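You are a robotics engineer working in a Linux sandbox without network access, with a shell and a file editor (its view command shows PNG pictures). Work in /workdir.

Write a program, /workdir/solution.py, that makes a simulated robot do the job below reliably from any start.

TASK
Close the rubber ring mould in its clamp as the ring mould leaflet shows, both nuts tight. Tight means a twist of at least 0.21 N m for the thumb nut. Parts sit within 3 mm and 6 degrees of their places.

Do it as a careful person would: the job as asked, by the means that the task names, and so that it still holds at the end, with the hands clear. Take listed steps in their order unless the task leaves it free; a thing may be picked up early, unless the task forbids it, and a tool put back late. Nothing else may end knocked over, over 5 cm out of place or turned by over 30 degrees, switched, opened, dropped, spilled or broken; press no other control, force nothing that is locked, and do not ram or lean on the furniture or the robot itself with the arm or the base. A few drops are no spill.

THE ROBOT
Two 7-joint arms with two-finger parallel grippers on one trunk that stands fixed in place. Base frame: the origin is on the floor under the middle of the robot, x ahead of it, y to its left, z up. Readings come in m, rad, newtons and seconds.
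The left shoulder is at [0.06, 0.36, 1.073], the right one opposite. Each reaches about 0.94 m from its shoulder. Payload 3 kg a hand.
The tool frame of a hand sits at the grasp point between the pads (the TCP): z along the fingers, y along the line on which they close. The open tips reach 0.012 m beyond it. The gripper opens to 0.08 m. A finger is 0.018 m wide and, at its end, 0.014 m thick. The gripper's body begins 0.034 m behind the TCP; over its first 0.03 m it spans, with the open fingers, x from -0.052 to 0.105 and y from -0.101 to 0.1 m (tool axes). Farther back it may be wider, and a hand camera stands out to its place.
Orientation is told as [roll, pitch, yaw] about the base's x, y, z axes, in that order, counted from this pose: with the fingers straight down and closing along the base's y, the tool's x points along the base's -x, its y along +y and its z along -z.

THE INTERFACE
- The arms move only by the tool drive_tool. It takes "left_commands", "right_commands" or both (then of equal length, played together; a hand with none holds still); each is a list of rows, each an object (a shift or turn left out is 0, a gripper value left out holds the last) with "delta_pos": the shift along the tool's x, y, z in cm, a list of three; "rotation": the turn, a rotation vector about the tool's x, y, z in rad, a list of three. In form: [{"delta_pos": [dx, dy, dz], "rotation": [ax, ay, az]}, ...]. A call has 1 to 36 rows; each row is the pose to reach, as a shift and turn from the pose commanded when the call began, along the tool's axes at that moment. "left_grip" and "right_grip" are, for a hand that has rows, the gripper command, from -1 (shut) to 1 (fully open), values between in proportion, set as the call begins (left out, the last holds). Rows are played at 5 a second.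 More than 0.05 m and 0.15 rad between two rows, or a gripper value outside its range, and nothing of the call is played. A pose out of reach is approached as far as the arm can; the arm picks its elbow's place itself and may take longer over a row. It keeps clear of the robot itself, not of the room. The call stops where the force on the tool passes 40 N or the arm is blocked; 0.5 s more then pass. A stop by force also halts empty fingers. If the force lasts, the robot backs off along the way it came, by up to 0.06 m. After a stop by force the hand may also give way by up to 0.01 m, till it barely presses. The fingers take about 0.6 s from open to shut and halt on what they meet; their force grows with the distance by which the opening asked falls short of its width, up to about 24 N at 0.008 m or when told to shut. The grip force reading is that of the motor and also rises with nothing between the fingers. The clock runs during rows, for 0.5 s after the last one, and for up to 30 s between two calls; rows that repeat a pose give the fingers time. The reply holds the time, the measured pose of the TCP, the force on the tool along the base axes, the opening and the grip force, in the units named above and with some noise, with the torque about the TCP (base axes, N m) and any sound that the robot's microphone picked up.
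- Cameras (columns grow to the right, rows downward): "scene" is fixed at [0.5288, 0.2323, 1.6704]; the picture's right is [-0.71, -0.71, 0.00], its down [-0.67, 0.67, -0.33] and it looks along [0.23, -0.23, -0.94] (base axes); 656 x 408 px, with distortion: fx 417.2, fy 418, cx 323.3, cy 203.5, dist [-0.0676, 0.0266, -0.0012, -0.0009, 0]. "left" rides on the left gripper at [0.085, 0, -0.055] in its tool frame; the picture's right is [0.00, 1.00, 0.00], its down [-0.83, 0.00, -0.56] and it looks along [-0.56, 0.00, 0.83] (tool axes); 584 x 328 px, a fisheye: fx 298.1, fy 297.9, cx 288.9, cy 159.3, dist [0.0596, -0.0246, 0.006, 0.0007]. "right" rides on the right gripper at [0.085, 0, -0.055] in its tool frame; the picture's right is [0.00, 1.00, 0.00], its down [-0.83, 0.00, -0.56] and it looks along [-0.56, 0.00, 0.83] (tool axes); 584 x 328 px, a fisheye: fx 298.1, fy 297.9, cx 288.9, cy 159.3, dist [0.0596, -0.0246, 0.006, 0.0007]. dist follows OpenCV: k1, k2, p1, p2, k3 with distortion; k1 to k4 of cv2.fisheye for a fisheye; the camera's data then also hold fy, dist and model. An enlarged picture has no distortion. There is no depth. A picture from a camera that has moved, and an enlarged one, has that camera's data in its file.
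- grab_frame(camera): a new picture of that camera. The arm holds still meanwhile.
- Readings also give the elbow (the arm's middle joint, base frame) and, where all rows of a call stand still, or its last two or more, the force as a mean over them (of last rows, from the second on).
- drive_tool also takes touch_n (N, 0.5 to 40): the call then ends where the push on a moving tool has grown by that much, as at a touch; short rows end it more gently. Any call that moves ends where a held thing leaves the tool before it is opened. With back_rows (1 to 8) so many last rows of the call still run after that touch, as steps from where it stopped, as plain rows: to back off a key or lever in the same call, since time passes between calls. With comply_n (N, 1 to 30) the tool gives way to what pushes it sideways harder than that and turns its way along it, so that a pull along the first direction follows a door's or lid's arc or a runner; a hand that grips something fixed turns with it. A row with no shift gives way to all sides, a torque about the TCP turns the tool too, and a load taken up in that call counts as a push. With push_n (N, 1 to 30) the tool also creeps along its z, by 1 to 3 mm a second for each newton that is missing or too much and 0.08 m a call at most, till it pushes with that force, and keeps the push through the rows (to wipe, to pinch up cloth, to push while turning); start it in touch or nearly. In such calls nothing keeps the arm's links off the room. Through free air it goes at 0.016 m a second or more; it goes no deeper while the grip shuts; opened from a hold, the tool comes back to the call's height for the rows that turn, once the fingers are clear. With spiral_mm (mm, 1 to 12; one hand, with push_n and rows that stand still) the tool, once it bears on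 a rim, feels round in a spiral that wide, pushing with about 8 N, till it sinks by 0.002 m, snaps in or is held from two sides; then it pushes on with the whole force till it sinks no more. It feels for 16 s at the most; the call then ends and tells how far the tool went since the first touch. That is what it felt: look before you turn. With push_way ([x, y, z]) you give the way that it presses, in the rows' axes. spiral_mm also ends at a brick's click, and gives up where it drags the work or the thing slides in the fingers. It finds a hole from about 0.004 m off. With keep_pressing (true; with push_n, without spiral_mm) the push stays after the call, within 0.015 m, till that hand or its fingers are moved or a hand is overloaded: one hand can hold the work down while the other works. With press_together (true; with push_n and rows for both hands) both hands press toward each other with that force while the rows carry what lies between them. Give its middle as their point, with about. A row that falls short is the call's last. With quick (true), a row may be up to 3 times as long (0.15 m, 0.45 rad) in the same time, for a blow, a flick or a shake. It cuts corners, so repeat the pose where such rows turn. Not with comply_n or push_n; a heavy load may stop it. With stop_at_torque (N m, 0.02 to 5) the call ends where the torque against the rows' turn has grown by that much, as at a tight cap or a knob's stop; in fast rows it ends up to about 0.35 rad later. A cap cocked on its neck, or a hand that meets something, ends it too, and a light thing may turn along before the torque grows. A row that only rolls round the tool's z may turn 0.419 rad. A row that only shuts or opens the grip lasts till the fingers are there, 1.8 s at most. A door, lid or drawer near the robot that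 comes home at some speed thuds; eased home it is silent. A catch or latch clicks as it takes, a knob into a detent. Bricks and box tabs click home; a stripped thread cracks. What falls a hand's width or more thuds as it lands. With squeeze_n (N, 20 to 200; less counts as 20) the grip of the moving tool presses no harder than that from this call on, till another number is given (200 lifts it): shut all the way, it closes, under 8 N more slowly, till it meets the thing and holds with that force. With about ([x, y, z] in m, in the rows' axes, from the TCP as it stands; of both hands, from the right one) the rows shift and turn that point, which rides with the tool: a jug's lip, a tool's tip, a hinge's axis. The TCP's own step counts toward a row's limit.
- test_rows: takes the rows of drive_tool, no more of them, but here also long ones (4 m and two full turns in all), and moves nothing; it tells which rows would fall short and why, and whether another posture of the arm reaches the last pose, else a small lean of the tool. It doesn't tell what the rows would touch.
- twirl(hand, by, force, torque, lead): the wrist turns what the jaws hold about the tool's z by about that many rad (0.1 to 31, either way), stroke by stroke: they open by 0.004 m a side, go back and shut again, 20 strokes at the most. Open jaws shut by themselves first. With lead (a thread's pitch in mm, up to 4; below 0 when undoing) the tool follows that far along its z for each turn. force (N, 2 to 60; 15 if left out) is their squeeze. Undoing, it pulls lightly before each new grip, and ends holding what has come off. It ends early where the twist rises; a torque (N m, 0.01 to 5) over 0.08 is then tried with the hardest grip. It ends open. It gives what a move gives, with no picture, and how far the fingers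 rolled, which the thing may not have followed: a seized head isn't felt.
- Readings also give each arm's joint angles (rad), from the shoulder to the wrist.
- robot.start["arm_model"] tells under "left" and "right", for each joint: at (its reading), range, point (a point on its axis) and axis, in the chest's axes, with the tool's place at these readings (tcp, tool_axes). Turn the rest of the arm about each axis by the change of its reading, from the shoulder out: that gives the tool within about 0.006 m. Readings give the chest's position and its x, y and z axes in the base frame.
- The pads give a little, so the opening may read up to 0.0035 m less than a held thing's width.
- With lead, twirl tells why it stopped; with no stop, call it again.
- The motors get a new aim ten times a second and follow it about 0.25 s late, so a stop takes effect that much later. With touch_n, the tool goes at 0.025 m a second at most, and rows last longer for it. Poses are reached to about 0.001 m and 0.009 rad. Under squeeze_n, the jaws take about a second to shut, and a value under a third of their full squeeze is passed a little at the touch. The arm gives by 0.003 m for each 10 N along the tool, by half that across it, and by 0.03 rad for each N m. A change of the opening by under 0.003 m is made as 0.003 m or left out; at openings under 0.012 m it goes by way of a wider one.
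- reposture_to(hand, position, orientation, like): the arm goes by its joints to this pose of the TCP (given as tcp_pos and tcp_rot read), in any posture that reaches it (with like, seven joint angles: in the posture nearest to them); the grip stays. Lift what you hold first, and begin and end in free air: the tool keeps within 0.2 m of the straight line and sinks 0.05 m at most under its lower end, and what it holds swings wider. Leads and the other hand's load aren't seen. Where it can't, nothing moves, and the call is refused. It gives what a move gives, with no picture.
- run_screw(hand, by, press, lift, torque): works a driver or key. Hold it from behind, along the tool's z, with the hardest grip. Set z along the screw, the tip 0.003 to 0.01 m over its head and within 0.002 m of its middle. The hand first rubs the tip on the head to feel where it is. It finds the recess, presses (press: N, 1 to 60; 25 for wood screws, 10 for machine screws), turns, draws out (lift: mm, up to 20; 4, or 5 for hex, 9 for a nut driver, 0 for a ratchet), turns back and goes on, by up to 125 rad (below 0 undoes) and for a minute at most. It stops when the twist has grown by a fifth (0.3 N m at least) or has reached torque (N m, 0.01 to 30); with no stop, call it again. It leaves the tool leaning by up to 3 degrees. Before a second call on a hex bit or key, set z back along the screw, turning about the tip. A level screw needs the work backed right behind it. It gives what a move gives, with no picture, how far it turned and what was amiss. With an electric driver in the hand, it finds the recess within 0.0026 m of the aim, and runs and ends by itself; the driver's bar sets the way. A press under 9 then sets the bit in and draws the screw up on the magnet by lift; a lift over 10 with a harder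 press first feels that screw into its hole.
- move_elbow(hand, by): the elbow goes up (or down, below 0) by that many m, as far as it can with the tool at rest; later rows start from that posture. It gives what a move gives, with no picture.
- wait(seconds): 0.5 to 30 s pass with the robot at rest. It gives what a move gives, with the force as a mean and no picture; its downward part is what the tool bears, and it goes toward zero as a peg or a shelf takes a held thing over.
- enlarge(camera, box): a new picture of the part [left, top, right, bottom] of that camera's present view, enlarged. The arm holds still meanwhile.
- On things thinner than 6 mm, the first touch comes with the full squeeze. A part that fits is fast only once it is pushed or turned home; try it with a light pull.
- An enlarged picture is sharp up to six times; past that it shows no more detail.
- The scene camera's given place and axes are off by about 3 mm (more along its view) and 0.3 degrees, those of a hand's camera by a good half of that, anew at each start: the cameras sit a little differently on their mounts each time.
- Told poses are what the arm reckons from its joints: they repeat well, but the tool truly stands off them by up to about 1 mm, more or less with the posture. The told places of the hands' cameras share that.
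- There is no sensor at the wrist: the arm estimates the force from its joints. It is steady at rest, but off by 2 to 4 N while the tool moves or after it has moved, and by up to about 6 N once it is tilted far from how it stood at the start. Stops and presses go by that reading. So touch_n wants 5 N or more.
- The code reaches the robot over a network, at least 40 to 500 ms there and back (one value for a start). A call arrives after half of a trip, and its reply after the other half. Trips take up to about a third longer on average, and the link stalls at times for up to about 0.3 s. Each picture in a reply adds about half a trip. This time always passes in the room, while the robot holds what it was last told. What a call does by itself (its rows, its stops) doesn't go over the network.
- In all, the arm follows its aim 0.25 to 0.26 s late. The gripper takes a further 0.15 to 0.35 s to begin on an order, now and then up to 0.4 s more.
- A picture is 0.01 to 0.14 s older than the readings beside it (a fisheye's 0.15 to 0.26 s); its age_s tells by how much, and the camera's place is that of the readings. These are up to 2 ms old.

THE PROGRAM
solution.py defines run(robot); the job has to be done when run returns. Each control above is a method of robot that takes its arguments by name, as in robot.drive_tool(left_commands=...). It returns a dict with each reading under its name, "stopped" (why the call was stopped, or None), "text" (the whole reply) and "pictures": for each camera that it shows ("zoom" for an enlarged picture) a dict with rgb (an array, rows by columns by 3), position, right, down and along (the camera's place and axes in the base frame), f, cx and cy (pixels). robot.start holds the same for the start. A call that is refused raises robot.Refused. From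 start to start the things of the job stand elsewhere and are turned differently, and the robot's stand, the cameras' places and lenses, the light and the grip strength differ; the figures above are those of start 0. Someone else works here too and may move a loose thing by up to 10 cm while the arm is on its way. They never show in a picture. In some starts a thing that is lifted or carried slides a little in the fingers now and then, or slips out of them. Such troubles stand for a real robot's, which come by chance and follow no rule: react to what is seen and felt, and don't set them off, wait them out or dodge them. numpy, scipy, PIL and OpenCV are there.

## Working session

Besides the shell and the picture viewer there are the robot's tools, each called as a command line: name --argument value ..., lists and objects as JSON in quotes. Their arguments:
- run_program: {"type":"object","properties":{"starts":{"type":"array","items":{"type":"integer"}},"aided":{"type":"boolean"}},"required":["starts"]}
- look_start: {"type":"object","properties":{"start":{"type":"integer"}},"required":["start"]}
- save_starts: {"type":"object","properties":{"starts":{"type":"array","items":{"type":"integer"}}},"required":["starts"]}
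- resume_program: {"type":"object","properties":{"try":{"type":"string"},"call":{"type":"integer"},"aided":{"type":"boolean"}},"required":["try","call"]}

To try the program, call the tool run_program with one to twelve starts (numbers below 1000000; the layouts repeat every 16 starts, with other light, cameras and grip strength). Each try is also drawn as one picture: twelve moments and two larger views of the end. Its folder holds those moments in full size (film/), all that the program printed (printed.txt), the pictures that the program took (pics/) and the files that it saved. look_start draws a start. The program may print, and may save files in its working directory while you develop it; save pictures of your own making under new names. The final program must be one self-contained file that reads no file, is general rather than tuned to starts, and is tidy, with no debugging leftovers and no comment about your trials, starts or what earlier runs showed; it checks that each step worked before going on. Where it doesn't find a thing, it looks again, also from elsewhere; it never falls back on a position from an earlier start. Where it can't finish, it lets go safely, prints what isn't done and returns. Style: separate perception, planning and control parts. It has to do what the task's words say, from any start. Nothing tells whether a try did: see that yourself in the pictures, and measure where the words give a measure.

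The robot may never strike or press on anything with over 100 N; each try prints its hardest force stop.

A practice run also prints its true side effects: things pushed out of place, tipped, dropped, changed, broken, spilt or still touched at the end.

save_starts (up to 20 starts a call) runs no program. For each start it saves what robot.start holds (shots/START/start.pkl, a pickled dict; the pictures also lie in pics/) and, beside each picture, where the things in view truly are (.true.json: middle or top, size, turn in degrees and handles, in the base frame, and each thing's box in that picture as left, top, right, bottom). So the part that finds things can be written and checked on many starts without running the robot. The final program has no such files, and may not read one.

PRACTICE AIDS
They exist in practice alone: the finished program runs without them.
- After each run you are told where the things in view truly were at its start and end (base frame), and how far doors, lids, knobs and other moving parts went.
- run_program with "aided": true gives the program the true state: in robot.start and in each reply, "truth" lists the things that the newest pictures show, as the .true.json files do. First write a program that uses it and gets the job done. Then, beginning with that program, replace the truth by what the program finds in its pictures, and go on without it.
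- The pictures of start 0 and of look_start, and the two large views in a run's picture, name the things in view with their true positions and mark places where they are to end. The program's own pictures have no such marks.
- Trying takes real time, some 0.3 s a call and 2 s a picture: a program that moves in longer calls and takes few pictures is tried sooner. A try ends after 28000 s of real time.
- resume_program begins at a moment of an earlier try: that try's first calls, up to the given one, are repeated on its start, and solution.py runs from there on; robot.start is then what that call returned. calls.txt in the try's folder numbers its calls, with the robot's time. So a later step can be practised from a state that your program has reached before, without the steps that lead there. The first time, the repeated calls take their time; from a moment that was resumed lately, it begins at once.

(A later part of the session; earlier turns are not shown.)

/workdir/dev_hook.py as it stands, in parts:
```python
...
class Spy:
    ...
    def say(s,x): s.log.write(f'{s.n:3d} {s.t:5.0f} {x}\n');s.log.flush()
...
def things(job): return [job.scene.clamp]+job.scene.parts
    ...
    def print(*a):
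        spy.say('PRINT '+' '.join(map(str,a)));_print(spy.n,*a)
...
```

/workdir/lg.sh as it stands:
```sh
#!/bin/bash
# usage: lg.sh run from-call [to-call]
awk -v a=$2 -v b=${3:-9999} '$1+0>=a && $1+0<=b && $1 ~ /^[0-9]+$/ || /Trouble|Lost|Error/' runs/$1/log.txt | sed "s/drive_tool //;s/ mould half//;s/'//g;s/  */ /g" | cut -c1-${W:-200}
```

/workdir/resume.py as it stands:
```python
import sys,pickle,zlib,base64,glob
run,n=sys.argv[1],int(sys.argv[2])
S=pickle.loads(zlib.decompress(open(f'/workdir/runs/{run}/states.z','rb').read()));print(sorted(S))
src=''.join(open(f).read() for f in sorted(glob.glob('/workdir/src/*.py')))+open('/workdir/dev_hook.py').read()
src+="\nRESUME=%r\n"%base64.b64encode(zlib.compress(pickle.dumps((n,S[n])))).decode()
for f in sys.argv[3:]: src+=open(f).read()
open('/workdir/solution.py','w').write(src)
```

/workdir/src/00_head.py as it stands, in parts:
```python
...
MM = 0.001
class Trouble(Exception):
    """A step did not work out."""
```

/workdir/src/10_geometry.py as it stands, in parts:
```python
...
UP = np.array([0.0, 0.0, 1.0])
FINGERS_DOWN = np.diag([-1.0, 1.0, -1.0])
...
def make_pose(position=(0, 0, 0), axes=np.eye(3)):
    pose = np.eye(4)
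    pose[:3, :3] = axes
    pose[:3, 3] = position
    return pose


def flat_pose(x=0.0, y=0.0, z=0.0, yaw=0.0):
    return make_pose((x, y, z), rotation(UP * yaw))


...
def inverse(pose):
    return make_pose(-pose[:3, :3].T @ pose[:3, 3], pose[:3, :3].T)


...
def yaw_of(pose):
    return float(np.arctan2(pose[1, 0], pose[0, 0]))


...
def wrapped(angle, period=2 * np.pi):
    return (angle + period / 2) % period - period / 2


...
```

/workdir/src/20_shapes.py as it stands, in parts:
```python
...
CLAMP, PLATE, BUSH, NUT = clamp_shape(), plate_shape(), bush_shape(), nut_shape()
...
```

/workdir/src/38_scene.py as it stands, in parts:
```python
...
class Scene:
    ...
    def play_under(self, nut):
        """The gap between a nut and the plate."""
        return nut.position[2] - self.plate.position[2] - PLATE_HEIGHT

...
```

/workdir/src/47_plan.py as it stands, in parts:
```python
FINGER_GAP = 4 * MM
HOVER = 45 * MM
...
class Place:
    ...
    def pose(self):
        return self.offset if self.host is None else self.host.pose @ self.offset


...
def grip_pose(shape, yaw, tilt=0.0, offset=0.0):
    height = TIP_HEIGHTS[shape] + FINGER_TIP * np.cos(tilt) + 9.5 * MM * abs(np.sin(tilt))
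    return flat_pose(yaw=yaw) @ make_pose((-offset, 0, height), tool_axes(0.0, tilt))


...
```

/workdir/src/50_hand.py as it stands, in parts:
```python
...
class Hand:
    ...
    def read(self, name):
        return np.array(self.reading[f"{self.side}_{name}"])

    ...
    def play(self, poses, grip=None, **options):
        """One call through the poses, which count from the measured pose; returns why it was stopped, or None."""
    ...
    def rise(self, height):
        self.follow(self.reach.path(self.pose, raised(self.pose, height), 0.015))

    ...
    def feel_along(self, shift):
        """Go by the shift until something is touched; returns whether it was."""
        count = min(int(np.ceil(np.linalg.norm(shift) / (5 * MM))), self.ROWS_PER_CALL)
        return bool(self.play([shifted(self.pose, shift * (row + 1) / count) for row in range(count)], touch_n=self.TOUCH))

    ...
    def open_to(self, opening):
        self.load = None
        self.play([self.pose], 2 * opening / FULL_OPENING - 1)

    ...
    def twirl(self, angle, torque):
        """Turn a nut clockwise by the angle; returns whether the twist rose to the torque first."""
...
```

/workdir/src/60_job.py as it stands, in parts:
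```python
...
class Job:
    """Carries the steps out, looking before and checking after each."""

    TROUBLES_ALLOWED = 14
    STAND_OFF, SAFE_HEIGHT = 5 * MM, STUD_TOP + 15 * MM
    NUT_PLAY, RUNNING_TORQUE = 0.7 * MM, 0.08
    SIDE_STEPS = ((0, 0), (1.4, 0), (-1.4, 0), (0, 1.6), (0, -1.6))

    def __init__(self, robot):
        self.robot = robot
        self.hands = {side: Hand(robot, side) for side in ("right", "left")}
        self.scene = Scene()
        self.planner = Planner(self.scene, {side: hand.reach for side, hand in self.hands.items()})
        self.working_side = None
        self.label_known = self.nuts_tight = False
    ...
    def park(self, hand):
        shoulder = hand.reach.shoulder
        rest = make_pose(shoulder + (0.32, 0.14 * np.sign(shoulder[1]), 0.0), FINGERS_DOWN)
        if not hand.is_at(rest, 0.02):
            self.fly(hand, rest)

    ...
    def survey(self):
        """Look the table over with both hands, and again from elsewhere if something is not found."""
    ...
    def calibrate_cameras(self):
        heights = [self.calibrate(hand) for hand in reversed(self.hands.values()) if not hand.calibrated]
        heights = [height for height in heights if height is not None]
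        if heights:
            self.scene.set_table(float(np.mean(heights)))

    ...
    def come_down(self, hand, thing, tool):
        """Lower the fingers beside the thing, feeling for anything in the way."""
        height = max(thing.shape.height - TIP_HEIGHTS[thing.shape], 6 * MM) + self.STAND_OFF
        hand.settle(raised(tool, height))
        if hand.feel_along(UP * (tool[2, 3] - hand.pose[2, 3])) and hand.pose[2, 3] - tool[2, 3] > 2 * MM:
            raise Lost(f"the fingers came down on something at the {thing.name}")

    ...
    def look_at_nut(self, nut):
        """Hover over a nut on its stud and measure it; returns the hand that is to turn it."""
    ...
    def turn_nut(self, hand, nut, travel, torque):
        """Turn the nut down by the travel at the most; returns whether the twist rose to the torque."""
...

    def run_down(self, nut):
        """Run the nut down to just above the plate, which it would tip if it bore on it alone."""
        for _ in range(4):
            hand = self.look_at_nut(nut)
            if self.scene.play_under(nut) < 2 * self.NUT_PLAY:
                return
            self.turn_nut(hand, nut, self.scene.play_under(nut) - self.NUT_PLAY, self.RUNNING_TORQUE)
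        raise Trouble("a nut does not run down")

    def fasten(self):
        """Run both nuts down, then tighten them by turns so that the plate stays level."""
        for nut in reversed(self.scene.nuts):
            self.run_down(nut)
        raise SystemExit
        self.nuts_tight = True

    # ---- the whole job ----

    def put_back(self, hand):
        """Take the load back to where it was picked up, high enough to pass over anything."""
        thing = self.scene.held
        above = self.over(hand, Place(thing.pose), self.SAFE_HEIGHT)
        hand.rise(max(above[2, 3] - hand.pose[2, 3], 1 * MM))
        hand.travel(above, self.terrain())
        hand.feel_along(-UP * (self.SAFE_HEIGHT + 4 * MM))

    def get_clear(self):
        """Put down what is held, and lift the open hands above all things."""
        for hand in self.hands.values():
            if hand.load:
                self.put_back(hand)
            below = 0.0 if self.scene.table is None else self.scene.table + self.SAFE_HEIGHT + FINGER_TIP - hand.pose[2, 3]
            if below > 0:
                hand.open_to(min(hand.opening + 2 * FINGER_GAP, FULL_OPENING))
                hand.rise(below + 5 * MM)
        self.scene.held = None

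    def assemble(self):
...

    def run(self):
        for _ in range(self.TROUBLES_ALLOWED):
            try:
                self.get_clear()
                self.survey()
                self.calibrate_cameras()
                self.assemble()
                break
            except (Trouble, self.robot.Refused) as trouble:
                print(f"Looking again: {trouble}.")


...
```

```bash
cd /workdir; for r in 019_start2 019_start7; do echo == $r; grep -E "carry_out|PRINT|NUT|twirl|spiral|put_back|run_down|fasten" runs/$r/log.txt | sed "s/drive_tool //;s/ mould half//;s/'//g;s/  */ /g" | cut -c1-230; done; ./lg.sh 019_start7 122 146
```

```text
== 019_start2
 34 94 carry_out yellow left cost=2.5 host=clamp tilt=0.00
 36 102 PRINT Looking again: the yellow is not where it was.
 48 126 carry_out yellow right cost=3.2 host=clamp tilt=0.00
 98 211 carry_out stout core right cost=0.0 host=yellow tilt=0.00
118 241 carry_out slim core left cost=0.1 host=yellow tilt=0.00
139 280 carry_out pink left cost=0.0 host=yellow mould half tilt=0.00
142 284 PRINT Looking again: the left arm fell short of a pose.
154 308 carry_out pink right cost=0.0 host=yellow mould half tilt=0.00
174 350 carry_out pressure plate right cost=0.0 host=clamp tilt=0.00
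189 377 r n=5 {push_n: 14.0, spiral_mm: 3} p=[579.8 35.1 797.3] F=[-0.7 -0.5 1.1] Mz=0.18 w=51.9 j3=0.98 j7=-0.60 ez=1.18 | the right tool went since the first touch: [-0.0003, -0.0016, -0.0083] stopped in row 5 (right hand): it s
193 382 carry_out thumb nut right cost=0.0 host=clamp tilt=0.00
210 408 carry_out thumb nut right cost=0.0 host=clamp tilt=0.00
228 436 fasten 
228 436 run_down 
230 440 NUT ok=True play=7.06 [(press, [0.784, 0.792], 0, -75.0), (thumb, [0.799, 0.814], 0, 167.0), (thumb, [0.799, 0.814], 0, -119.0)]
233 507 twirl r n=0 {hand: right, by: 31.0, torque: 0.08, lead: 1.25} p=[594.5 -17.5 811.8] F=[-0.9 -0.8 0.3] Mz=0.02 w=44.5 j3=-0.33 j7=2.08 ez=1.27 | fingers rolled: 15.882 strokes: 6
234 575 twirl r n=0 {hand: right, by: np.float64(16.06), torque: 0.08, lead: 1.25} p=[594.2 -17.7 808.2] F=[-0.2 -0.1 0.3] Mz=0.06 w=42.6 j3=-0.34 j7=2.09 ez=1.27 | fingers rolled: 15.708 strokes: 6
235 588 twirl r n=0 {hand: right, by: np.float64(0.36), torque: 0.08, lead: 1.25} p=[594.2 -17.9 808.2] F=[ 0.1 -0.9 0.6] Mz=-0.07 w=43.3 j3=-0.20 j7=1.47 ez=1.28 | fingers rolled: 0.349 strokes: 1
238 597 NUT ok=True play=0.73 [(press, [0.784, 0.792], 0, -75.0), (thumb, [0.793, 0.808], 0, 128.0), (thumb, [0.799, 0.814], 0, -120.0)]
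238 597 run_down 
240 602 NUT ok=True play=7.12 [(press, [0.784, 0.792], 0, -75.0), (thumb, [0.793, 0.808], 0, 128.0), (thumb, [0.799, 0.814], 0, -120.0)]
243 671 twirl r n=0 {hand: right, by: 31.0, torque: 0.08, lead: 1.25} p=[563.6 90. 811.4] F=[0. 0.3 0.2] Mz=-0.03 w=43.7 j3=-0.24 j7=2.08 ez=1.25 | fingers rolled: 16.93 strokes: 6
244 739 twirl r n=0 {hand: right, by: np.float64(15.36), torque: 0.08, lead: 1.25} p=[563.4 90. 809.1] F=[ 0.3 -0.5 -0.1] Mz=0.12 w=43.3 j3=-0.26 j7=2.06 ez=1.25 | fingers rolled: 12.584 strokes: 7
245 764 twirl r n=0 {hand: right, by: np.float64(2.78), torque: 0.08, lead: 1.25} p=[563.2 90.2 808.7] F=[ 0.1 -1.1 0.3] Mz=-0.12 w=42.4 j3=-0.18 j7=1.74 ez=1.25 | fingers rolled: 2.775 strokes: 3
248 770 NUT ok=True play=0.67 [(press, [0.784, 0.792], 0, -75.0), (thumb, [0.793, 0.808], 0, 129.0), (thumb, [0.793, 0.808], 0, -178.0)]
 self.fasten()
 File "solution.py", line 1702, in fasten
248 770 PRINT EXC SystemExit()
== 019_start7
 31 78 carry_out clamp right cost=3.7 host=None tilt=0.00
 45 110 carry_out yellow left cost=2.7 host=clamp tilt=0.00
 66 150 carry_out stout core left cost=0.0 host=yellow tilt=0.00
 86 181 carry_out slim core left cost=0.0 host=yellow tilt=0.00
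104 211 carry_out pink right cost=0.2 host=yellow mould half tilt=0.00
125 253 carry_out pressure plate left cost=0.1 host=clamp tilt=0.00
133 271 PRINT Looking again: the part slipped out of the fingers.
145 295 carry_out pressure plate left cost=0.1 host=clamp tilt=0.00
163 329 carry_out thumb nut left cost=0.0 host=clamp tilt=0.00
182 356 carry_out thumb nut right cost=0.4 host=clamp tilt=0.00
201 396 r n=5 {push_n: 14.0, spiral_mm: 3} p=[726.1 46.8 815.5] F=[ 0.9 0.5 -0.7] Mz=0.02 w=27.1 j3=0.13 j7=0.34 ez=1.15 | the right tool went since the first touch: [-0.0003, -0.0015, -0.0001] stopped in row 5 (right hand): it sa
205 400 fasten 
205 400 run_down 
208 411 NUT ok=True play=6.61 [(press, [0.784, 0.792], 0, -165.0), (thumb, [0.799, 0.814], 0, -16.0), (thumb, [0.799, 0.814], 0, 172.0)]
211 476 twirl l n=0 {hand: left, by: np.float64(29.7), torque: 0.08, lead: 1.25} p=[726.2 46.4 811.8] F=[ 1.6 -0.3 0.5] Mz=0.06 w=45.4 j3=0.62 j7=-3.31 ez=1.18 | fingers rolled: 14.137 strokes: 6
212 547 twirl l n=0 {hand: left, by: np.float64(15.57), torque: 0.08, lead: 1.25} p=[726.3 45.9 809.7] F=[0.5 0.5 0.9] Mz=-0.07 w=45.4 j3=0.62 j7=-3.31 ez=1.17 | fingers rolled: 12.584 strokes: 7
213 576 twirl l n=0 {hand: left, by: np.float64(2.98), torque: 0.08, lead: 1.25} p=[726.9 46.6 809.1] F=[0.2 0.1 0.2] Mz=-0.08 w=45.9 j3=0.43 j7=-2.15 ez=1.19 | fingers rolled: 2.985 strokes: 3
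216 581 NUT ok=True play=0.47 [(press, [0.784, 0.792], 0, -165.0), (thumb, [0.799, 0.814], 0, -16.0), (thumb, [0.793, 0.808], 0, -82.0)]
216 581 run_down 
218 587 NUT ok=True play=7.11 [(press, [0.784, 0.792], 0, -165.0), (thumb, [0.799, 0.814], 0, -16.0), (thumb, [0.793, 0.808], 0, -82.0)]
221 654 twirl l n=0 {hand: left, by: 31.0, torque: 0.08, lead: 1.25} p=[617.5 18. 810.4] F=[ 0.3 -0.1 -0.2] Mz=0.02 w=44.5 j3=0.77 j7=-3.37 ez=1.23 | fingers rolled: 16.93 strokes: 6
222 726 twirl l n=0 {hand: left, by: np.float64(15.28), torque: 0.08, lead: 1.25} p=[617.6 18. 807. ] F=[1.2 1.7 1.3] Mz=0.02 w=42.4 j3=0.70 j7=-2.98 ez=1.23 | fingers rolled: 15.289 strokes: 6
226 737 NUT ok=True play=0.80 [(press, [0.784, 0.792], 0, -165.0), (thumb, [0.793, 0.808], 0, -70.0), (thumb, [0.793, 0.808], 0, -82.0)]
 self.fasten()
 File "solution.py", line 1702, in fasten
226 737 PRINT EXC SystemExit()
122 250 r n=1 {right_grip: 0.45} p=[672.2 34.5 780.5] F=[1.9 0.2 0.3] Mz=0.02 w=57.8 j3=0.24 j7=0.45 ez=1.19 | 
123 252 r n=8 {} p=[671.5 33.9 819.2] F=[ 1.1 -0.3 0.2] Mz=0.07 w=57.8 j3=0.25 j7=0.44 ez=1.21 | 
124 253 r n=3 {} p=[672.9 34.7 825.5] F=[ 0.5 0.2 -1.2] Mz=0.04 w=57.8 j3=0.26 j7=0.44 ez=1.21 | 
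125 253 fit clamp v1 sup=0.63 d=[ 0.3 -0.3 -0.3] r=[ 0. -0. 0.1] err=[-0.1 0.5 -0.9] 0.3
125 253 fit clamp v1 sup=0.86 d=[ 0. -0. 0.1] r=[-0. 0. -0.] err=[-0. 0.5 -0.8] 0.3
125 253 fit pink v1 sup=0.99 d=[-0.9 0.8 -0. ] r=[-0. 0. 0.3] err=[-0.6 -0.2 -0.6] 0.4
125 253 carry_out pressure plate left cost=0.1 host=clamp tilt=0.00
126 258 r n=20 {right_grip: 1.0} p=[ 378. -499.5 1071.3] F=[ 1. 0.4 -2.3] Mz=-0.04 w=79.8 j3=-0.13 j7=-0.34 ez=1.38 | 
127 262 l n=16 {left_grip: 0.5} p=[472.9 145.6 798.8] F=[0.8 1.5 0.3] Mz=0.18 w=60.0 j3=0.09 j7=-0.86 ez=1.35 | 
128 262 fit pressure plate v1 sup=1.00 d=[ 2.8 1.1 -0.2] r=[0. 0. 0.] err=[ 0.3 -0.4 0.4] 0.0
129 264 l n=7 {} p=[475. 146.9 765.6] F=[1.8 0.4 1.8] Mz=0.09 w=60.0 j3=0.08 j7=-0.85 ez=1.33 | 
130 266 l n=3 {touch_n: 7.0} p=[475.4 146.9 754.7] F=[1.4 0.8 1.9] Mz=0.17 w=60.0 j3=0.07 j7=-0.84 ez=1.32 | 
131 267 l n=1 {left_grip: -1.0} p=[475.2 146.8 754.4] F=[1.7 0.9 1.7] Mz=0.22 w=51.7 j3=0.07 j7=-0.84 ez=1.32 | 
132 269 l n=4 {} p=[475.1 146.4 769.1] F=[ 0.9 0.7 -0.9] Mz=-0.11 w=51.7 j3=0.08 j7=-0.85 ez=1.33 | 
132 269 line_up 
133 271 l n=17 {} p=[529.9 144.2 804.9] F=[ 0.5 -1. 0. ] Mz=0.03 w=0.0 j3=0.21 j7=-1.32 ez=1.33 | stopped in row 6 (left hand): the held thing left the tool; the commanded pose is now the measured one
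133 271 PRINT Looking again: the part slipped out of the fingers.
134 272 l n=1 {left_grip: -0.8} p=[529.8 144.3 804.8] F=[ 0.8 -0.8 -0.4] Mz=0.04 w=7.9 j3=0.21 j7=-1.32 ez=1.33 | 
135 274 l n=7 {} p=[529.7 143.7 843.9] F=[0.4 1.5 0.2] Mz=-0.16 w=7.9 j3=0.25 j7=-1.35 ez=1.35 | 
136 279 l n=20 {left_grip: 1.0} p=[ 380.5 501. 1073. ] F=[1.7 0.4 0.3] Mz=0.00 w=80.0 j3=-0.03 j7=-0.40 ez=1.38 | 
137 282 r n=13 {right_grip: 1.0} p=[ 518.3 -159.6 1088.2] F=[-0.3 0. -0.2] Mz=0.05 w=79.8 j3=0.31 j7=0.35 ez=1.37 | 
139 285 r n=9 {right_grip: 1.0} p=[ 696. -159.4 1081.6] F=[ 0.6 0. -0.2] Mz=-0.06 w=79.8 j3=0.26 j7=0.35 ez=1.28 | 
141 289 r n=16 {right_grip: 1.0} p=[ 379.8 -500. 1072.4] F=[ 0.7 -0.1 -0.3] Mz=0.00 w=79.8 j3=-0.10 j7=-0.36 ez=1.38 | 
142 292 l n=13 {left_grip: 1.0} p=[ 520.9 160.2 1089.8] F=[-0.4 1.3 0.5] Mz=0.05 w=80.0 j3=0.43 j7=0.36 ez=1.37 | 
144 295 l n=9 {left_grip: 1.0} p=[ 696.9 160.4 1081.8] F=[0.2 0.8 0.8] Mz=0.16 w=80.0 j3=0.41 j7=0.39 ez=1.28 | 
145 295 survey -> []
145 295 carry_out pressure plate left cost=0.1 host=clamp tilt=0.00
146 304 l n=19 {left_grip: 0.5} p=[512.9 145. 800.1] F=[2.1 1.2 0.4] Mz=0.06 w=60.0 j3=0.53 j7=-0.92 ez=1.32 | 
```

```bash
cd /workdir; cat > /tmp/e1.py <<'EOF'
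def probe(job,spy,nut):
    hand=job.look_at_nut(nut)
    yaw = yaw_of(nut.pose) + np.pi / 12
    yaw += np.round(wrapped(yaw_of(hand.pose @ make_pose(axes=FINGERS_DOWN)) - yaw) / NUT.period) * NUT.period
    job.come_down(hand, nut, flat_pose(*nut.position) @ grip_pose(NUT, yaw))
    hand.play([hand.pose],-1.0)
    hand.play([hand.pose]*4)
    for i in range(6):
        p=hand.pose@flat_pose(yaw=0.02)
        hand.play([p]*4)
        spy.say(f'   PROBE yaw={np.degrees(yaw_of(hand.pose)):.1f} M={hand.read("moment")*1e3} nut={[(t["yaw"]) for t in spy.truth if "nut" in t["name"]]}')
    hand.open_to(NUT.width+4*FINGER_GAP);hand.play([hand.pose]*4);hand.rise(HOVER)
def experiment(job,spy):
    A,B=job.scene.nuts
    for nut,travel,torque in ((A,1.2,0.12),(B,2.5,0.2),(A,2.5,0.35),(B,2.5,0.35),(A,2.5,0.35),(B,2.5,0.35)):
        hand=job.look_at_nut(nut)
        spy.say(f'ROSE {job.turn_nut(hand,nut,travel*MM,torque)}')
    probe(job,spy,A);probe(job,spy,B)
    job.nuts_tight=True
    job.assemble()
    for h in job.hands.values(): job.park(h)
EOF
python resume.py 019_start2 248 /tmp/e1.py
```

```text
[34, 48, 98, 118, 139, 154, 174, 193, 210, 228, 238, 248]
```

resume_program --try "019_start2" --call 248 --aided true

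```text
start 2: the program ran to its end; ended at 1180 s after 99 calls; force stops 0; side effects: none; picture: runs/020_start2/film.png
truly, at the start (base frame, m): mould clamp middle [0.579, 0.035, 0.776], turned 106.0 degrees; yellow mould half middle [0.528, 0.251, 0.748], turned -147.0 degrees; pink mould half middle [0.561, -0.114, 0.748], turned 122.0 degrees; pressure plate middle [0.429, 0.04, 0.744], turned -86.0 degrees; slim brass core middle [0.694, 0.099, 0.751], turned -44.0 degrees; stout brass core middle [0.678, -0.107, 0.751], turned -40.0 degrees; brass sprue bush middle [0.689, 0.057, 0.757], turned -16.0 degrees; thumb nut middle [0.472, -0.084, 0.747], turned 164.0 degrees; thumb nut middle [0.445, 0.262, 0.747], turned -129.0 degrees; black case middle [0.53, 0.36, 0.749], turned -94.0 degrees; bush block middle [0.67, 0.19, 0.75], turned -90.0 degrees; orange case middle [0.62, 0.355, 0.749], turned -82.0 degrees; white card box right front ear middle [0.483, 0.442, 0.741], turned to -0.0 degrees (shut 90.0, open 0.0); white card box right side middle [0.568, 0.442, 0.741], turned to 0.0 degrees (shut 90.0, open 0.0); white card box right back ear middle [0.651, 0.442, 0.741], turned to 0.0 degrees (shut 90.0, open 0.0); ring mould leaflet middle [0.881, 0.103, 0.873], turned -84.0 degrees
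truly, at the end (base frame, m): mould clamp middle [0.575, 0.035, 0.776], turned 106.0 degrees; yellow mould half middle [0.575, 0.036, 0.76], turned 106.0 degrees; pink mould half middle [0.576, 0.036, 0.776], turned 106.0 degrees; pressure plate middle [0.575, 0.036, 0.788], turned -74.0 degrees; slim brass core middle [0.581, 0.02, 0.771], turned 17.0 degrees; stout brass core middle [0.571, 0.051, 0.771], turned -40.0 degrees; brass sprue bush middle [0.593, 0.04, 0.789], turned -32.0 degrees; thumb nut middle [0.591, -0.018, 0.799], turned 116.0 degrees; thumb nut middle [0.559, 0.089, 0.799], turned 143.0 degrees; white card box inner wall middle [0.436, 0.55, 0.741], turned to 0.0 degrees (shut 90.0, open 0.0); white card box wall top middle [0.46, 0.55, 0.741], turned to -0.0 degrees (shut 90.0, open 0.0); white card box front wall middle [0.485, 0.55, 0.741], turned to -0.0 degrees (shut 90.0, open 0.0); white card box right front ear middle [0.483, 0.442, 0.741], turned to -0.0 degrees (shut 90.0, open 0.0); white card box left front ear middle [0.483, 0.658, 0.741], turned to -0.0 degrees (shut 90.0, open 0.0); black case middle [0.53, 0.36, 0.749], turned -94.0 degrees; white card box middle [0.568, 0.55, 0.741], turned -90.0 degrees
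truly, parts that move: white card box right front ear turns from 90 (shut) to 0 (open) degrees: -0 at the start, -0 to -0 on the way, -0 at the end; white card box right side turns from 90 (shut) to 0 (open) degrees: 0 at the start, 0 to 0 on the way, 0 at the end; white card box right back ear turns from 90 (shut) to 0 (open) degrees: 0 at the start, 0 to 0 on the way, 0 at the end; white card box inner wall turns from 90 (shut) to 0 (open) degrees: 0 at the start, 0 to 0 on the way, 0 at the end; white card box wall top turns from 90 (shut) to 0 (open) degrees: -0 at the start, -0 to -0 on the way, -0 at the end; white card box front wall turns from 90 (shut) to 0 (open) degrees: -0 at the start, -0 to -0 on the way, -0 at the end; white card box left front ear turns from 90 (shut) to 0 (open) degrees: -0 at the start, -0 to -0 on the way, -0 at the end; white card box right lid wing turns from 90 (shut) to 0 (open) degrees: 0 at the start, 0 to 0 on the way, 0 at the end
```

```bash
cd /workdir; W=260 ./lg.sh 020_start2 248 | grep -E "NUT|twirl|ROSE|PROBE|carry_out|MEAS|PRINT|spiral|push_n|touch_n|Error"
```

```text
250 772 NUT ok=True play=0.61 [(press, [0.784, 0.792], 0, -75.0), (thumb, [0.793, 0.808], 0, 129.0), (thumb, [0.793, 0.808], 0, -178.0)]
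254 778 r n=4 {touch_n: 7.0} p=[563. 89.5 808.6] F=[ 0.5 -0.6 1.2] Mz=0.22 w=45.4 j3=-0.03 j7=0.94 ez=1.25 | 
255 810 twirl r n=0 {hand: right, by: 6.03, torque: 0.12, lead: 1.25} p=[562. 89.9 807.6] F=[ 0.2 -0.5 0. ] Mz=0.00 w=44.5 j3=0.04 j7=0.74 ez=1.25 | fingers rolled: 6.039 strokes: 3
256 812 ROSE False
258 817 NUT ok=True play=0.90 [(press, [0.783, 0.793], 1, -74.0), (thumb, [0.793, 0.808], 0, 129.0), (thumb, [0.792, 0.807], 0, -156.0)]
262 824 r n=4 {touch_n: 7.0} p=[593.8 -17.8 808.9] F=[0.7 0.6 0.3] Mz=0.24 w=44.5 j3=0.36 j7=-1.19 ez=1.27 | 
263 853 twirl r n=0 {hand: right, by: 12.57, torque: 0.2, lead: 1.25} p=[593.6 -17.8 807.8] F=[ 0. -0.2 0.8] Mz=0.06 w=44.5 j3=0.02 j7=0.55 ez=1.28 | fingers rolled: 5.568 strokes: 4 stopped: the twist at the wrist rose to the torque asked for
264 855 ROSE True
266 857 NUT ok=True play=-0.22 [(press, [0.784, 0.792], 0, -75.0), (thumb, [0.792, 0.807], 0, 160.0), (thumb, [0.792, 0.807], 0, -156.0)]
269 862 r n=4 {touch_n: 7.0} p=[562.7 89.9 808. ] F=[ 0.4 -1. 1.1] Mz=0.20 w=44.5 j3=-0.03 j7=1.07 ez=1.25 | 
270 901 twirl r n=0 {hand: right, by: 12.57, torque: 0.35, lead: 1.25} p=[562.1 89.5 807.7] F=[ 0.3 -0.5 0.9] Mz=0.06 w=45.2 j3=-0.15 j7=1.43 ez=1.25 | fingers rolled: 3.421 strokes: 4 stopped: the twist at the wrist rose to the torque asked for
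271 903 ROSE True
273 909 NUT ok=True play=-0.10 [(press, [0.784, 0.792], 0, -74.0), (thumb, [0.792, 0.807], 0, 160.0), (thumb, [0.792, 0.807], 0, 156.0)]
276 914 r n=4 {touch_n: 7.0} p=[593.8 -17.9 808. ] F=[ 0.8 -0.9 1.5] Mz=0.22 w=45.2 j3=0.31 j7=-1.24 ez=1.27 | 
277 930 twirl r n=0 {hand: right, by: 12.57, torque: 0.35, lead: 1.25} p=[593.6 -18.7 807.7] F=[ 0.2 -1. -0.1] Mz=0.02 w=45.8 j3=0.36 j7=-1.38 ez=1.27 | fingers rolled: 0.785 strokes: 2 stopped: the twist at the wrist rose to the torque asked for
278 933 ROSE True
280 938 NUT ok=True play=-0.23 [(press, [0.784, 0.792], 0, -74.0), (thumb, [0.792, 0.807], 0, 149.0), (thumb, [0.792, 0.807], 0, 157.0)]
282 942 r n=4 {touch_n: 7.0} p=[562.2 89.6 808. ] F=[ 0.2 -0.1 0.1] Mz=0.21 w=45.8 j3=0.07 j7=0.41 ez=1.25 | 
283 1004 twirl r n=0 {hand: right, by: 12.57, torque: 0.35, lead: 1.25} p=[561.1 89.9 808.9] F=[ 0.1 -0.6 -0.7] Mz=0.00 w=45.2 j3=-0.60 j7=0.89 ez=1.23 | fingers rolled: 5.969 strokes: 7
284 1019 twirl r n=0 {hand: right, by: 6.6, torque: 0.35, lead: 1.25} p=[561. 90. 809.1] F=[-0.1 -0.6 0.7] Mz=0.11 w=45.8 j3=-0.50 j7=0.67 ez=1.24 | fingers rolled: 0.541 strokes: 2 stopped: the twist at the wrist rose to the torque asked for
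285 1022 ROSE True
287 1027 NUT ok=True play=-0.18 [(press, [0.784, 0.792], 0, -74.0), (thumb, [0.792, 0.807], 0, 150.0), (thumb, [0.792, 0.807], 0, 146.0)]
291 1034 r n=4 {touch_n: 7.0} p=[593. -17.5 806.6] F=[0. 0.1 1.6] Mz=0.08 w=45.8 j3=-0.18 j7=-1.39 ez=1.28 | 
292 1075 twirl r n=0 {hand: right, by: 12.57, torque: 0.35, lead: 1.25} p=[591.8 -17. 807.6] F=[-0.1 0. 0.5] Mz=-0.16 w=45.8 j3=0.48 j7=-3.04 ez=1.26 | fingers rolled: 5.009 strokes: 6 stopped: the twist at the wrist rose to the torque asked for
293 1077 ROSE True
296 1087 NUT ok=True play=-0.09 [(press, [0.784, 0.792], 0, -75.0), (thumb, [0.792, 0.807], 0, 115.0), (thumb, [0.792, 0.807], 0, 146.0)]
298 1091 r n=4 {touch_n: 7.0} p=[559.9 89.8 807.5] F=[-0.4 -0.4 1.3] Mz=0.13 w=45.8 j3=-0.21 j7=0.93 ez=1.25 | 
301 1095 PROBE yaw=160.6 M=[250. 0. 540.] nut=[115.0, 146.0]
302 1097 PROBE yaw=159.3 M=[150. -10. 320.] nut=[115.0, 145.0]
303 1098 PROBE yaw=158.0 M=[-130. 240. 280.] nut=[115.0, 144.0]
304 1100 PROBE yaw=157.2 M=[-240. 330. 260.] nut=[115.0, 143.0]
305 1102 PROBE yaw=155.9 M=[180. 250. 360.] nut=[115.0, 143.0]
306 1103 PROBE yaw=154.7 M=[ 20. 390. 170.] nut=[115.0, 143.0]
311 1114 NUT ok=True play=-0.25 [(press, [0.784, 0.792], 0, -74.0), (thumb, [0.792, 0.807], 0, 115.0), (thumb, [0.792, 0.807], 0, 143.0)]
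313 1118 r n=4 {touch_n: 7.0} p=[591.6 -17.7 806.9] F=[ 0.4 -0.2 1.1] Mz=0.05 w=44.5 j3=0.12 j7=-1.11 ez=1.28 | 
316 1123 PROBE yaw=-80.5 M=[-70. 540. 90.] nut=[116.0, 143.0]
317 1125 PROBE yaw=-81.7 M=[ 20. 350. -60.] nut=[116.0, 143.0]
318 1126 PROBE yaw=-83.0 M=[ 80. 260. 20.] nut=[116.0, 143.0]
319 1128 PROBE yaw=-84.0 M=[-140. 480. -90.] nut=[117.0, 143.0]
320 1130 PROBE yaw=-84.8 M=[-230. 390. -50.] nut=[117.0, 143.0]
321 1131 PROBE yaw=-85.9 M=[-30. 630. 70.] nut=[116.0, 143.0]
324 1136 carry_out sprue bush left cost=0.0 host=pink tilt=0.00
330 1150 l n=4 {touch_n: 7.0} p=[689.8 56. 773.6] F=[-2.3 2.9 0.3] Mz=-0.07 w=24.3 j3=-1.90 j7=-0.81 ez=1.08 | 
336 1160 MEAS slid=[ 0.1 -0.6 -0.8] off=[-0.1 -0.7 34. ] r=[-0.6 -0. 0.7]
340 1167 l n=6 {touch_n: 7.0} p=[592.4 39.1 805.6] F=[-0.4 0.6 -0.2] Mz=0.03 w=14.8 j3=-1.84 j7=-0.57 ez=1.12 | stopped in row 6 (left hand): TOUCH
341 1169 l n=5 {push_n: 12.0} p=[592.5 39.4 804.9] F=[-2.6 3.6 11.9] Mz=-0.02 w=14.8 j3=-1.84 j7=-0.57 ez=1.12 | 
342 1169 MEAS slid=[-0.2 0.2 0.9] off=[0.3 0.6 0.4] r=[-0.1 -0.2 0.3]
```

View /workdir/runs/020_start2/film.png

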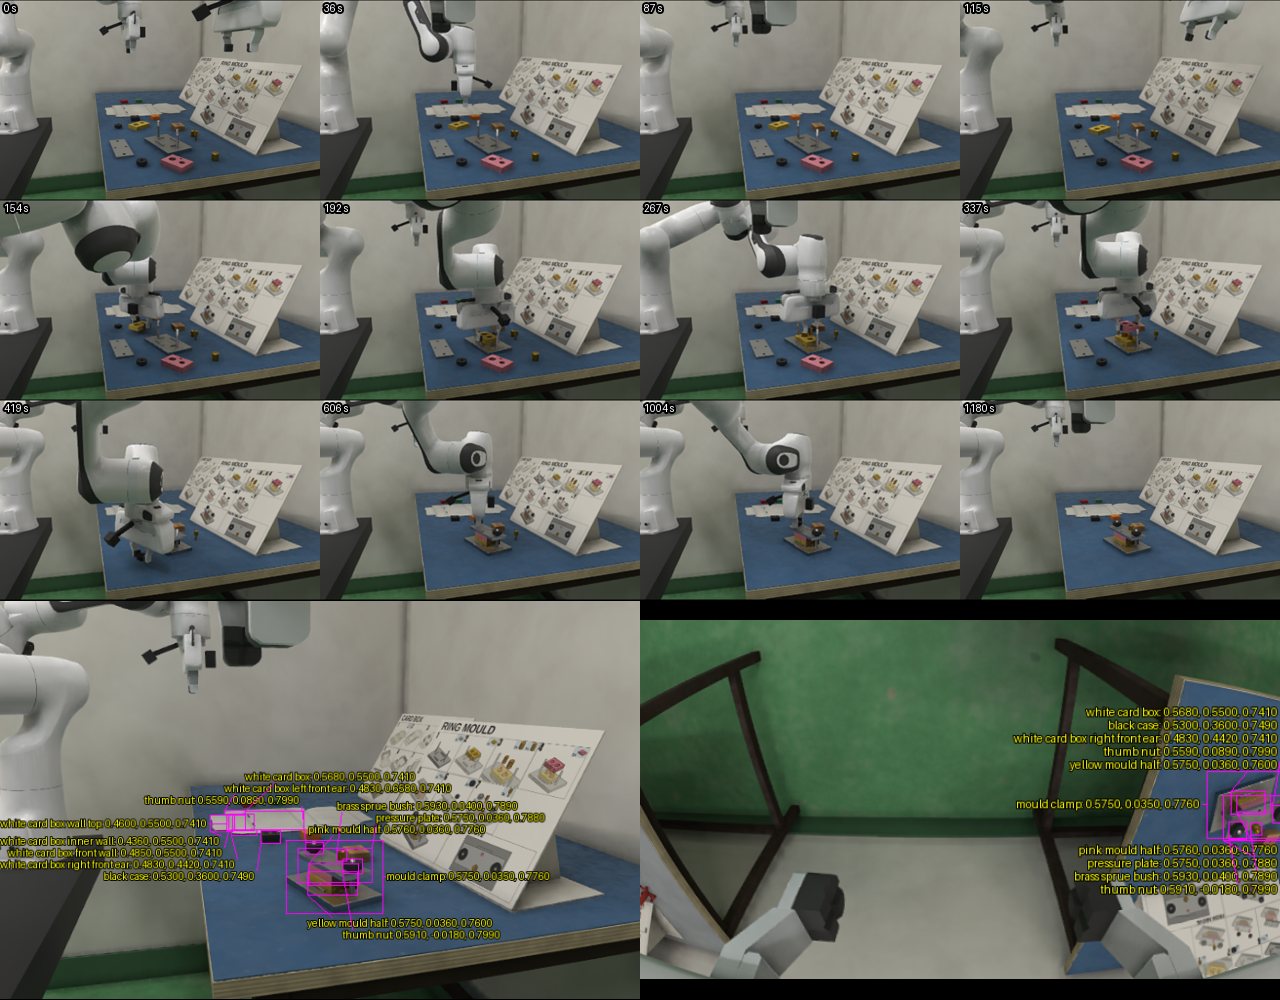

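```bash
cd /workdir; cat > /tmp/e2.py <<'EOF'
def down(job,nut):
    hand=job.look_at_nut(nut)
    yaw = yaw_of(nut.pose) + np.pi / 12
    yaw += np.round(wrapped(yaw_of(hand.pose @ make_pose(axes=FINGERS_DOWN)) - yaw) / NUT.period) * NUT.period
    job.come_down(hand, nut, flat_pose(*nut.position) @ grip_pose(NUT, yaw))
    return hand
def roll(job,spy,nut,T,step=0.1,n=7):
    hand=down(job,nut)
    hand.play([hand.pose],-1.0)
    p=hand.pose
    r=hand.play([p@flat_pose(yaw=step*(i+1)) for i in range(n)],stop_at_torque=T)
    spy.say(f'   ROLL T={T} turned={np.degrees(yaw_of(inverse(p)@hand.pose)):.1f} gf={hand.read("grip_force")} {r}')
    hand.open_to(NUT.width+4*FINGER_GAP);hand.play([hand.pose]*4);hand.rise(HOVER)
def experiment(job,spy):
    A,B=job.scene.nuts
    for nut,by,torque in ((A,4.5,0.1),(B,9,0.1),(B,3,0.15),(A,3,0.2),(B,3,0.25),(A,3,0.3),(B,3,0.35),(A,3,0.4),(B,3,0.6),(A,3,0.6)):
        hand=down(job,nut)
        hand.reading=spy.twirl(hand=hand.side,by=by,torque=torque,lead=1.25,force=60)
        hand.rise(HOVER)
    for nut,T in ((B,0.3),(A,0.4),(B,0.5),(A,0.7),(B,1.0)):
        roll(job,spy,nut,T)
    job.look_at_nut(A)
    spy.say(str([t for t in spy.truth if 'nut' in t['name']]))
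EOF
python resume.py 019_start2 248 /tmp/e2.py
```

```text
[34, 48, 98, 118, 139, 154, 174, 193, 210, 228, 238, 248]
```

resume_program --try "019_start2" --call 248 --aided true

```text
start 2: the program ran to its end; ended at 1171 s after 118 calls; force stops 0; side effects: none; picture: runs/021_start2/film.png
truly, at the start (base frame, m): mould clamp middle [0.579, 0.035, 0.776], turned 106.0 degrees; yellow mould half middle [0.528, 0.251, 0.748], turned -147.0 degrees; pink mould half middle [0.561, -0.114, 0.748], turned 122.0 degrees; pressure plate middle [0.429, 0.04, 0.744], turned -86.0 degrees; slim brass core middle [0.694, 0.099, 0.751], turned -44.0 degrees; stout brass core middle [0.678, -0.107, 0.751], turned -40.0 degrees; brass sprue bush middle [0.689, 0.057, 0.757], turned -16.0 degrees; thumb nut middle [0.472, -0.084, 0.747], turned 164.0 degrees; thumb nut middle [0.445, 0.262, 0.747], turned -129.0 degrees; black case middle [0.53, 0.36, 0.749], turned -94.0 degrees; bush block middle [0.67, 0.19, 0.75], turned -90.0 degrees; orange case middle [0.62, 0.355, 0.749], turned -82.0 degrees; white card box right front ear middle [0.483, 0.442, 0.741], turned to -0.0 degrees (shut 90.0, open 0.0); white card box right side middle [0.568, 0.442, 0.741], turned to 0.0 degrees (shut 90.0, open 0.0); white card box right back ear middle [0.651, 0.442, 0.741], turned to 0.0 degrees (shut 90.0, open 0.0); ring mould leaflet middle [0.881, 0.103, 0.873], turned -84.0 degrees
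truly, at the end (base frame, m): mould clamp middle [0.577, 0.035, 0.776], turned 105.0 degrees; yellow mould half middle [0.578, 0.035, 0.76], turned 105.0 degrees; pink mould half middle [0.578, 0.034, 0.776], turned 105.0 degrees; pressure plate middle [0.578, 0.034, 0.788], turned -75.0 degrees; brass sprue bush middle [0.689, 0.057, 0.757], turned -16.0 degrees; thumb nut middle [0.592, -0.019, 0.799], turned 85.0 degrees; thumb nut middle [0.563, 0.089, 0.799], turned -176.0 degrees; bush block middle [0.67, 0.19, 0.75], turned -90.0 degrees; orange case middle [0.62, 0.355, 0.749], turned -82.0 degrees; black case middle [0.53, 0.36, 0.749], turned -94.0 degrees; ring mould leaflet middle [0.881, 0.103, 0.873], turned -84.0 degrees; white card box inner wall middle [0.436, 0.55, 0.741], turned to 0.0 degrees (shut 90.0, open 0.0); white card box wall top middle [0.46, 0.55, 0.741], turned to -0.0 degrees (shut 90.0, open 0.0); white card box front wall middle [0.485, 0.55, 0.741], turned to -0.0 degrees (shut 90.0, open 0.0); white card box right front ear middle [0.483, 0.442, 0.741], turned to -0.0 degrees (shut 90.0, open 0.0); white card box right side middle [0.568, 0.442, 0.741], turned to 0.0 degrees (shut 90.0, open 0.0)
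truly, parts that move: white card box right front ear turns from 90 (shut) to 0 (open) degrees: -0 at the start, -0 to -0 on the way, -0 at the end; white card box right side turns from 90 (shut) to 0 (open) degrees: 0 at the start, 0 to 0 on the way, 0 at the end; white card box right back ear turns from 90 (shut) to 0 (open) degrees: 0 at the start, 0 to 0 on the way, 0 at the end; white card box inner wall turns from 90 (shut) to 0 (open) degrees: 0 at the start, 0 to 0 on the way, 0 at the end; white card box wall top turns from 90 (shut) to 0 (open) degrees: -0 at the start, -0 to -0 on the way, -0 at the end; white card box front wall turns from 90 (shut) to 0 (open) degrees: -0 at the start, -0 to -0 on the way, -0 at the end; white card box left front ear turns from 90 (shut) to 0 (open) degrees: -0 at the start, -0 to -0 on the way, -0 at the end; white card box left side turns from 90 (shut) to 0 (open) degrees: 0 at the start, 0 to 0 on the way, 0 at the end
```

```bash
cd /workdir; W=330 ./lg.sh 021_start2 248 | grep -E "NUT|twirl|ROLL|PRINT|Error|stop_at" | sed -E 's/hand: right, //;s/lead: 1.25, force: 60//;s/j3=[^|]*//;s/\(press, \[[^]]*\], //;s/\(thumb, \[[^]]*\], 0, /(/g;s/the twist at the wrist rose to the torque asked for/ROSE/'; tail -1 runs/021_start2/log.txt | cut -c1-900
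```

```text
250 772 NUT ok=True play=0.64 [0, -75.0), (129.0), (-178.0)]
253 807 twirl r n=0 {by: 4.5, torque: 0.1, } p=[563.6 89.8 808. ] F=[ 0.1 -0.9 0.9] Mz=0.12 w=44.3 | fingers rolled: 4.503 strokes: 3
256 812 NUT ok=True play=0.92 [0, -75.0), (129.0), (-70.0)]
259 847 twirl r n=0 {by: 9, torque: 0.1, } p=[593.7 -18. 808. ] F=[-0.4 -0.2 -0.2] Mz=-0.02 w=44.1 | fingers rolled: 5.794 strokes: 4 stopped: ROSE
262 854 NUT ok=True play=-0.21 [0, -75.0), (158.0), (-70.0)]
266 874 twirl r n=0 {by: 3, torque: 0.15, } p=[593.7 -17.8 806.5] F=[ 0.1 -0.5 0.1] Mz=-0.11 w=45.2 | fingers rolled: 0.454 strokes: 2 stopped: ROSE
269 881 NUT ok=True play=0.05 [0, -75.0), (120.0), (-70.0)]
272 902 twirl r n=0 {by: 3, torque: 0.2, } p=[563.2 89.6 807.7] F=[ 0. -0.7 0. ] Mz=0.04 w=45.0 | fingers rolled: 0.977 strokes: 2 stopped: ROSE
275 910 NUT ok=True play=-0.16 [0, -75.0), (120.0), (-146.0)]
279 929 twirl r n=0 {by: 3, torque: 0.25, } p=[593.5 -17.3 807.4] F=[ 0.8 -1. 0.5] Mz=0.05 w=43.3 | fingers rolled: 0.035 strokes: 2 stopped: ROSE
282 936 NUT ok=True play=-0.25 [0, -75.0), (119.0), (-146.0)]
285 953 twirl r n=0 {by: 3, torque: 0.3, } p=[563.2 89.5 806.7] F=[ 0.5 -0.5 -0.3] Mz=0.25 w=43.3 | fingers rolled: 0.035 strokes: 2 stopped: ROSE
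288 960 NUT ok=True play=-0.03 [0, -75.0), (120.0), (-149.0)]
291 977 twirl r n=0 {by: 3, torque: 0.35, } p=[593.3 -18.6 807.5] F=[-0.8 -0.4 0.4] Mz=0.13 w=43.3 | fingers rolled: 0.035 strokes: 2 stopped: ROSE
294 984 NUT ok=True play=-0.17 [0, -75.0), (110.0), (-148.0)]
297 1005 twirl r n=0 {by: 3, torque: 0.4, } p=[563.7 89.1 807.8] F=[ 0.2 -0.2 -0.5] Mz=0.05 w=45.2 | fingers rolled: 0.681 strokes: 2 stopped: ROSE
300 1012 NUT ok=True play=-0.14 [0, -75.0), (111.0), (-166.0)]
304 1031 twirl r n=0 {by: 3, torque: 0.6, } p=[592.7 -18.5 807.6] F=[-0.8 0. 0.3] Mz=0.10 w=43.3 | fingers rolled: 0.175 strokes: 2 stopped: ROSE
308 1042 NUT ok=True play=-0.01 [0, -75.0), (97.0), (-167.0)]
311 1055 twirl l n=0 {hand: left, by: 3, torque: 0.6, } p=[562.3 87.2 808.4] F=[-0.2 -0.9 0. ] Mz=-0.22 w=43.5 | fingers rolled: 3.002 strokes: 2
316 1071 NUT ok=True play=-0.18 [0, -75.0), (97.0), (-168.0)]
321 1079 r n=7 {stop_at_torque: 0.3} p=[592.6 -18.8 807.3] F=[-0.4 0.5 0.2] Mz=-0.11 w=27.4 | stopped in row 3 (right hand): the torque grew by the amount asked; the commanded pose is now the measured one
321 1079 ROLL T=0.3 turned=9.3 gf=27.9 stopped in row 3 (right hand): the torque grew by the amount asked; the commanded pose is now the measured one
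326 1088 NUT ok=True play=-0.33 [0, -75.0), (96.0), (-168.0)]
332 1098 r n=7 {stop_at_torque: 0.4} p=[563.1 88.8 807.6] F=[ 0. -1.3 0.3] Mz=-0.04 w=27.4 | stopped in row 4 (right hand): the torque grew by the amount asked; the commanded pose is now the measured one
332 1098 ROLL T=0.4 turned=12.5 gf=27.3 stopped in row 4 (right hand): the torque grew by the amount asked; the commanded pose is now the measured one
337 1108 NUT ok=True play=-0.24 [0, -75.0), (96.0), (-173.0)]
341 1116 r n=7 {stop_at_torque: 0.5} p=[592.3 -18.7 806.7] F=[-10.3 -3.2 12.9] Mz=-0.05 w=27.9 | 
341 1116 ROLL T=0.5 turned=40.3 gf=26.9 None
347 1130 NUT ok=True play=0.08 [0, -75.0), (90.0), (-173.0)]
351 1138 l n=7 {stop_at_torque: 0.7} p=[562.1 87.2 808.2] F=[ 0. -2. -1.5] Mz=0.30 w=27.4 | 
351 1138 ROLL T=0.7 turned=40.0 gf=27.8 None
357 1153 NUT ok=True play=-0.13 [0, -75.0), (90.0), (-176.0)]
361 1161 r n=7 {stop_at_torque: 1.0} p=[592.1 -18.7 807.6] F=[-1.1 2.5 -2.7] Mz=0.07 w=27.4 | 
361 1161 ROLL T=1.0 turned=40.6 gf=28.1 None
366 1170 NUT ok=True play=-0.14 [0, -75.0), (85.0), (-176.0)]
366  1170 [{'name': 'thumb nut', 'centre': [0.592, -0.019, 0.799], 'size': [0.03, 0.03, 0.015], 'yaw': 85.0, 'tilt': 0, 'foot_top_z': [0.792, 0.807]}, {'name': 'thumb nut', 'centre': [0.563, 0.089, 0.799], 'size': [0.03, 0.03, 0.015], 'yaw': -176.0, 'tilt': 0, 'foot_top_z': [0.792, 0.807]}]
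```

```bash
cd /workdir; cat ed.py; python - <<'EOF'
from ed import *
p='src/60_job.py'
s=open(p).read()
s=s.replace('''    NUT_PLAY, RUNNING_TORQUE = 0.7 * MM, 0.08
''','''    NUT_PLAY = 0.7 * MM
    RUNNING_TORQUE, SNUG_TORQUE, LEAST_TORQUE, FULL_TORQUE = 0.08, 0.2, 0.3, 0.42
''')
a=s.index('    def run_down(self, nut):');b=s.index('    # ---- the whole job ----')
s=s[:a]+'''    def run_down(self, nut):
        """Run the nut down to just above the plate, which it would tip if it bore on it alone; returns the hand over it."""
        for _ in range(4):
            hand = self.look_at_nut(nut)
            if self.scene.play_under(nut) < 2 * self.NUT_PLAY:
                return hand
            self.turn_nut(hand, nut, self.scene.play_under(nut) - self.NUT_PLAY, self.RUNNING_TORQUE)
        raise Trouble("a nut does not run down")

    def tighten(self, nut, torque):
        """Turn the nut until its twist reaches the torque or, where the fingers slip first, one that is still ample."""
        for asked in (torque, torque, self.LEAST_TORQUE, self.LEAST_TORQUE):
            hand = self.look_at_nut(nut)
            if self.turn_nut(hand, nut, max(self.scene.play_under(nut), 0.0) + self.NUT_PLAY, min(asked, torque)):
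                return
        raise Trouble("a nut does not come tight")

    def fasten(self):
        """Run both nuts down, then tighten them by turns so that the plate stays level."""
        first, second = self.scene.nuts
        self.run_down(second)
        self.turn_nut(self.run_down(first), first, self.scene.play_under(first) + 0.2 * MM, self.RUNNING_TORQUE)
        self.tighten(second, self.SNUG_TORQUE)
        for nut in (first, second, first):
            self.tighten(nut, self.FULL_TORQUE)
        self.look_at_nut(first)
        if max(map(self.scene.play_under, self.scene.nuts)) > self.NUT_PLAY:
            raise Trouble("a nut has jammed above the plate")
        self.nuts_tight = True

'''+s[b:]
a=s.index('    def run(self):')
s=s[:a]+'''    def withdraw(self):
        """Leave the table with empty hands."""
        for _ in range(3):
            with self.surviving():
                self.get_clear()
                for hand in self.hands.values():
                    self.park(hand)
                return
        for hand in self.hands.values():
            if hand.load:
                with self.surviving():
                    hand.feel_along(UP * (self.scene.table - hand.pose[2, 3]))
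                    self.get_clear(put_back=False)

    @contextmanager
    def surviving(self):
        try:
            yield
        except (Trouble, self.robot.Refused) as trouble:
            print(f"Set back: {trouble}.")

    def left_to_do(self):
        steps = [f"the {part.name} is not in its place" for part in self.scene.parts if part not in self.scene.mounted]
        return steps + ([] if self.nuts_tight else ["the nuts are not tight"])

    def run(self):
        for _ in range(self.TROUBLES_ALLOWED):
            if self.left_to_do():
                with self.surviving():
                    self.get_clear()
                    self.survey()
                    self.calibrate_cameras()
                    self.assemble()
        self.withdraw()
        print(f"Not done: {'; '.join(self.left_to_do())}." if self.left_to_do() else "The mould is closed and both nuts are tight.")


def run(robot):
    Job(robot).run()
'''
s=s.replace('''    def get_clear(self):
        """Put down what is held, and lift the open hands above all things."""
        for hand in self.hands.values():
            if hand.load:
                self.put_back(hand)
''','''    def get_clear(self, put_back=True):
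        """Put down what is held, and lift the open hands above all things."""
        for hand in self.hands.values():
            if hand.load and put_back:
                self.put_back(hand)
''')
open(p,'w').write(s)
EOF
grep -n "run_down\|tighten" dev_hook.py; nproc; free -g | head -2
```

```text
def sub(f,a,b):
    f='/workdir/'+f;s=open(f).read();assert s.count(a)==1,(f,a,s.count(a));open(f,'w').write(s.replace(a,b))
def between(f,a,b,new):
    f='/workdir/'+f;s=open(f).read();i=s.index(a);j=s.index(b,i) if b else len(s);open(f,'w').write(s[:i]+new+s[j:])
67:    for n in('drag','line_up','push_home','let_go','read_label','run_down','fasten','put_back'):
103:    for name in('carry_out','fasten','drag','run_down','tighten'):
2
               total        used        free      shared  buff/cache   available
Mem:               3           0           3           0           0           3
```

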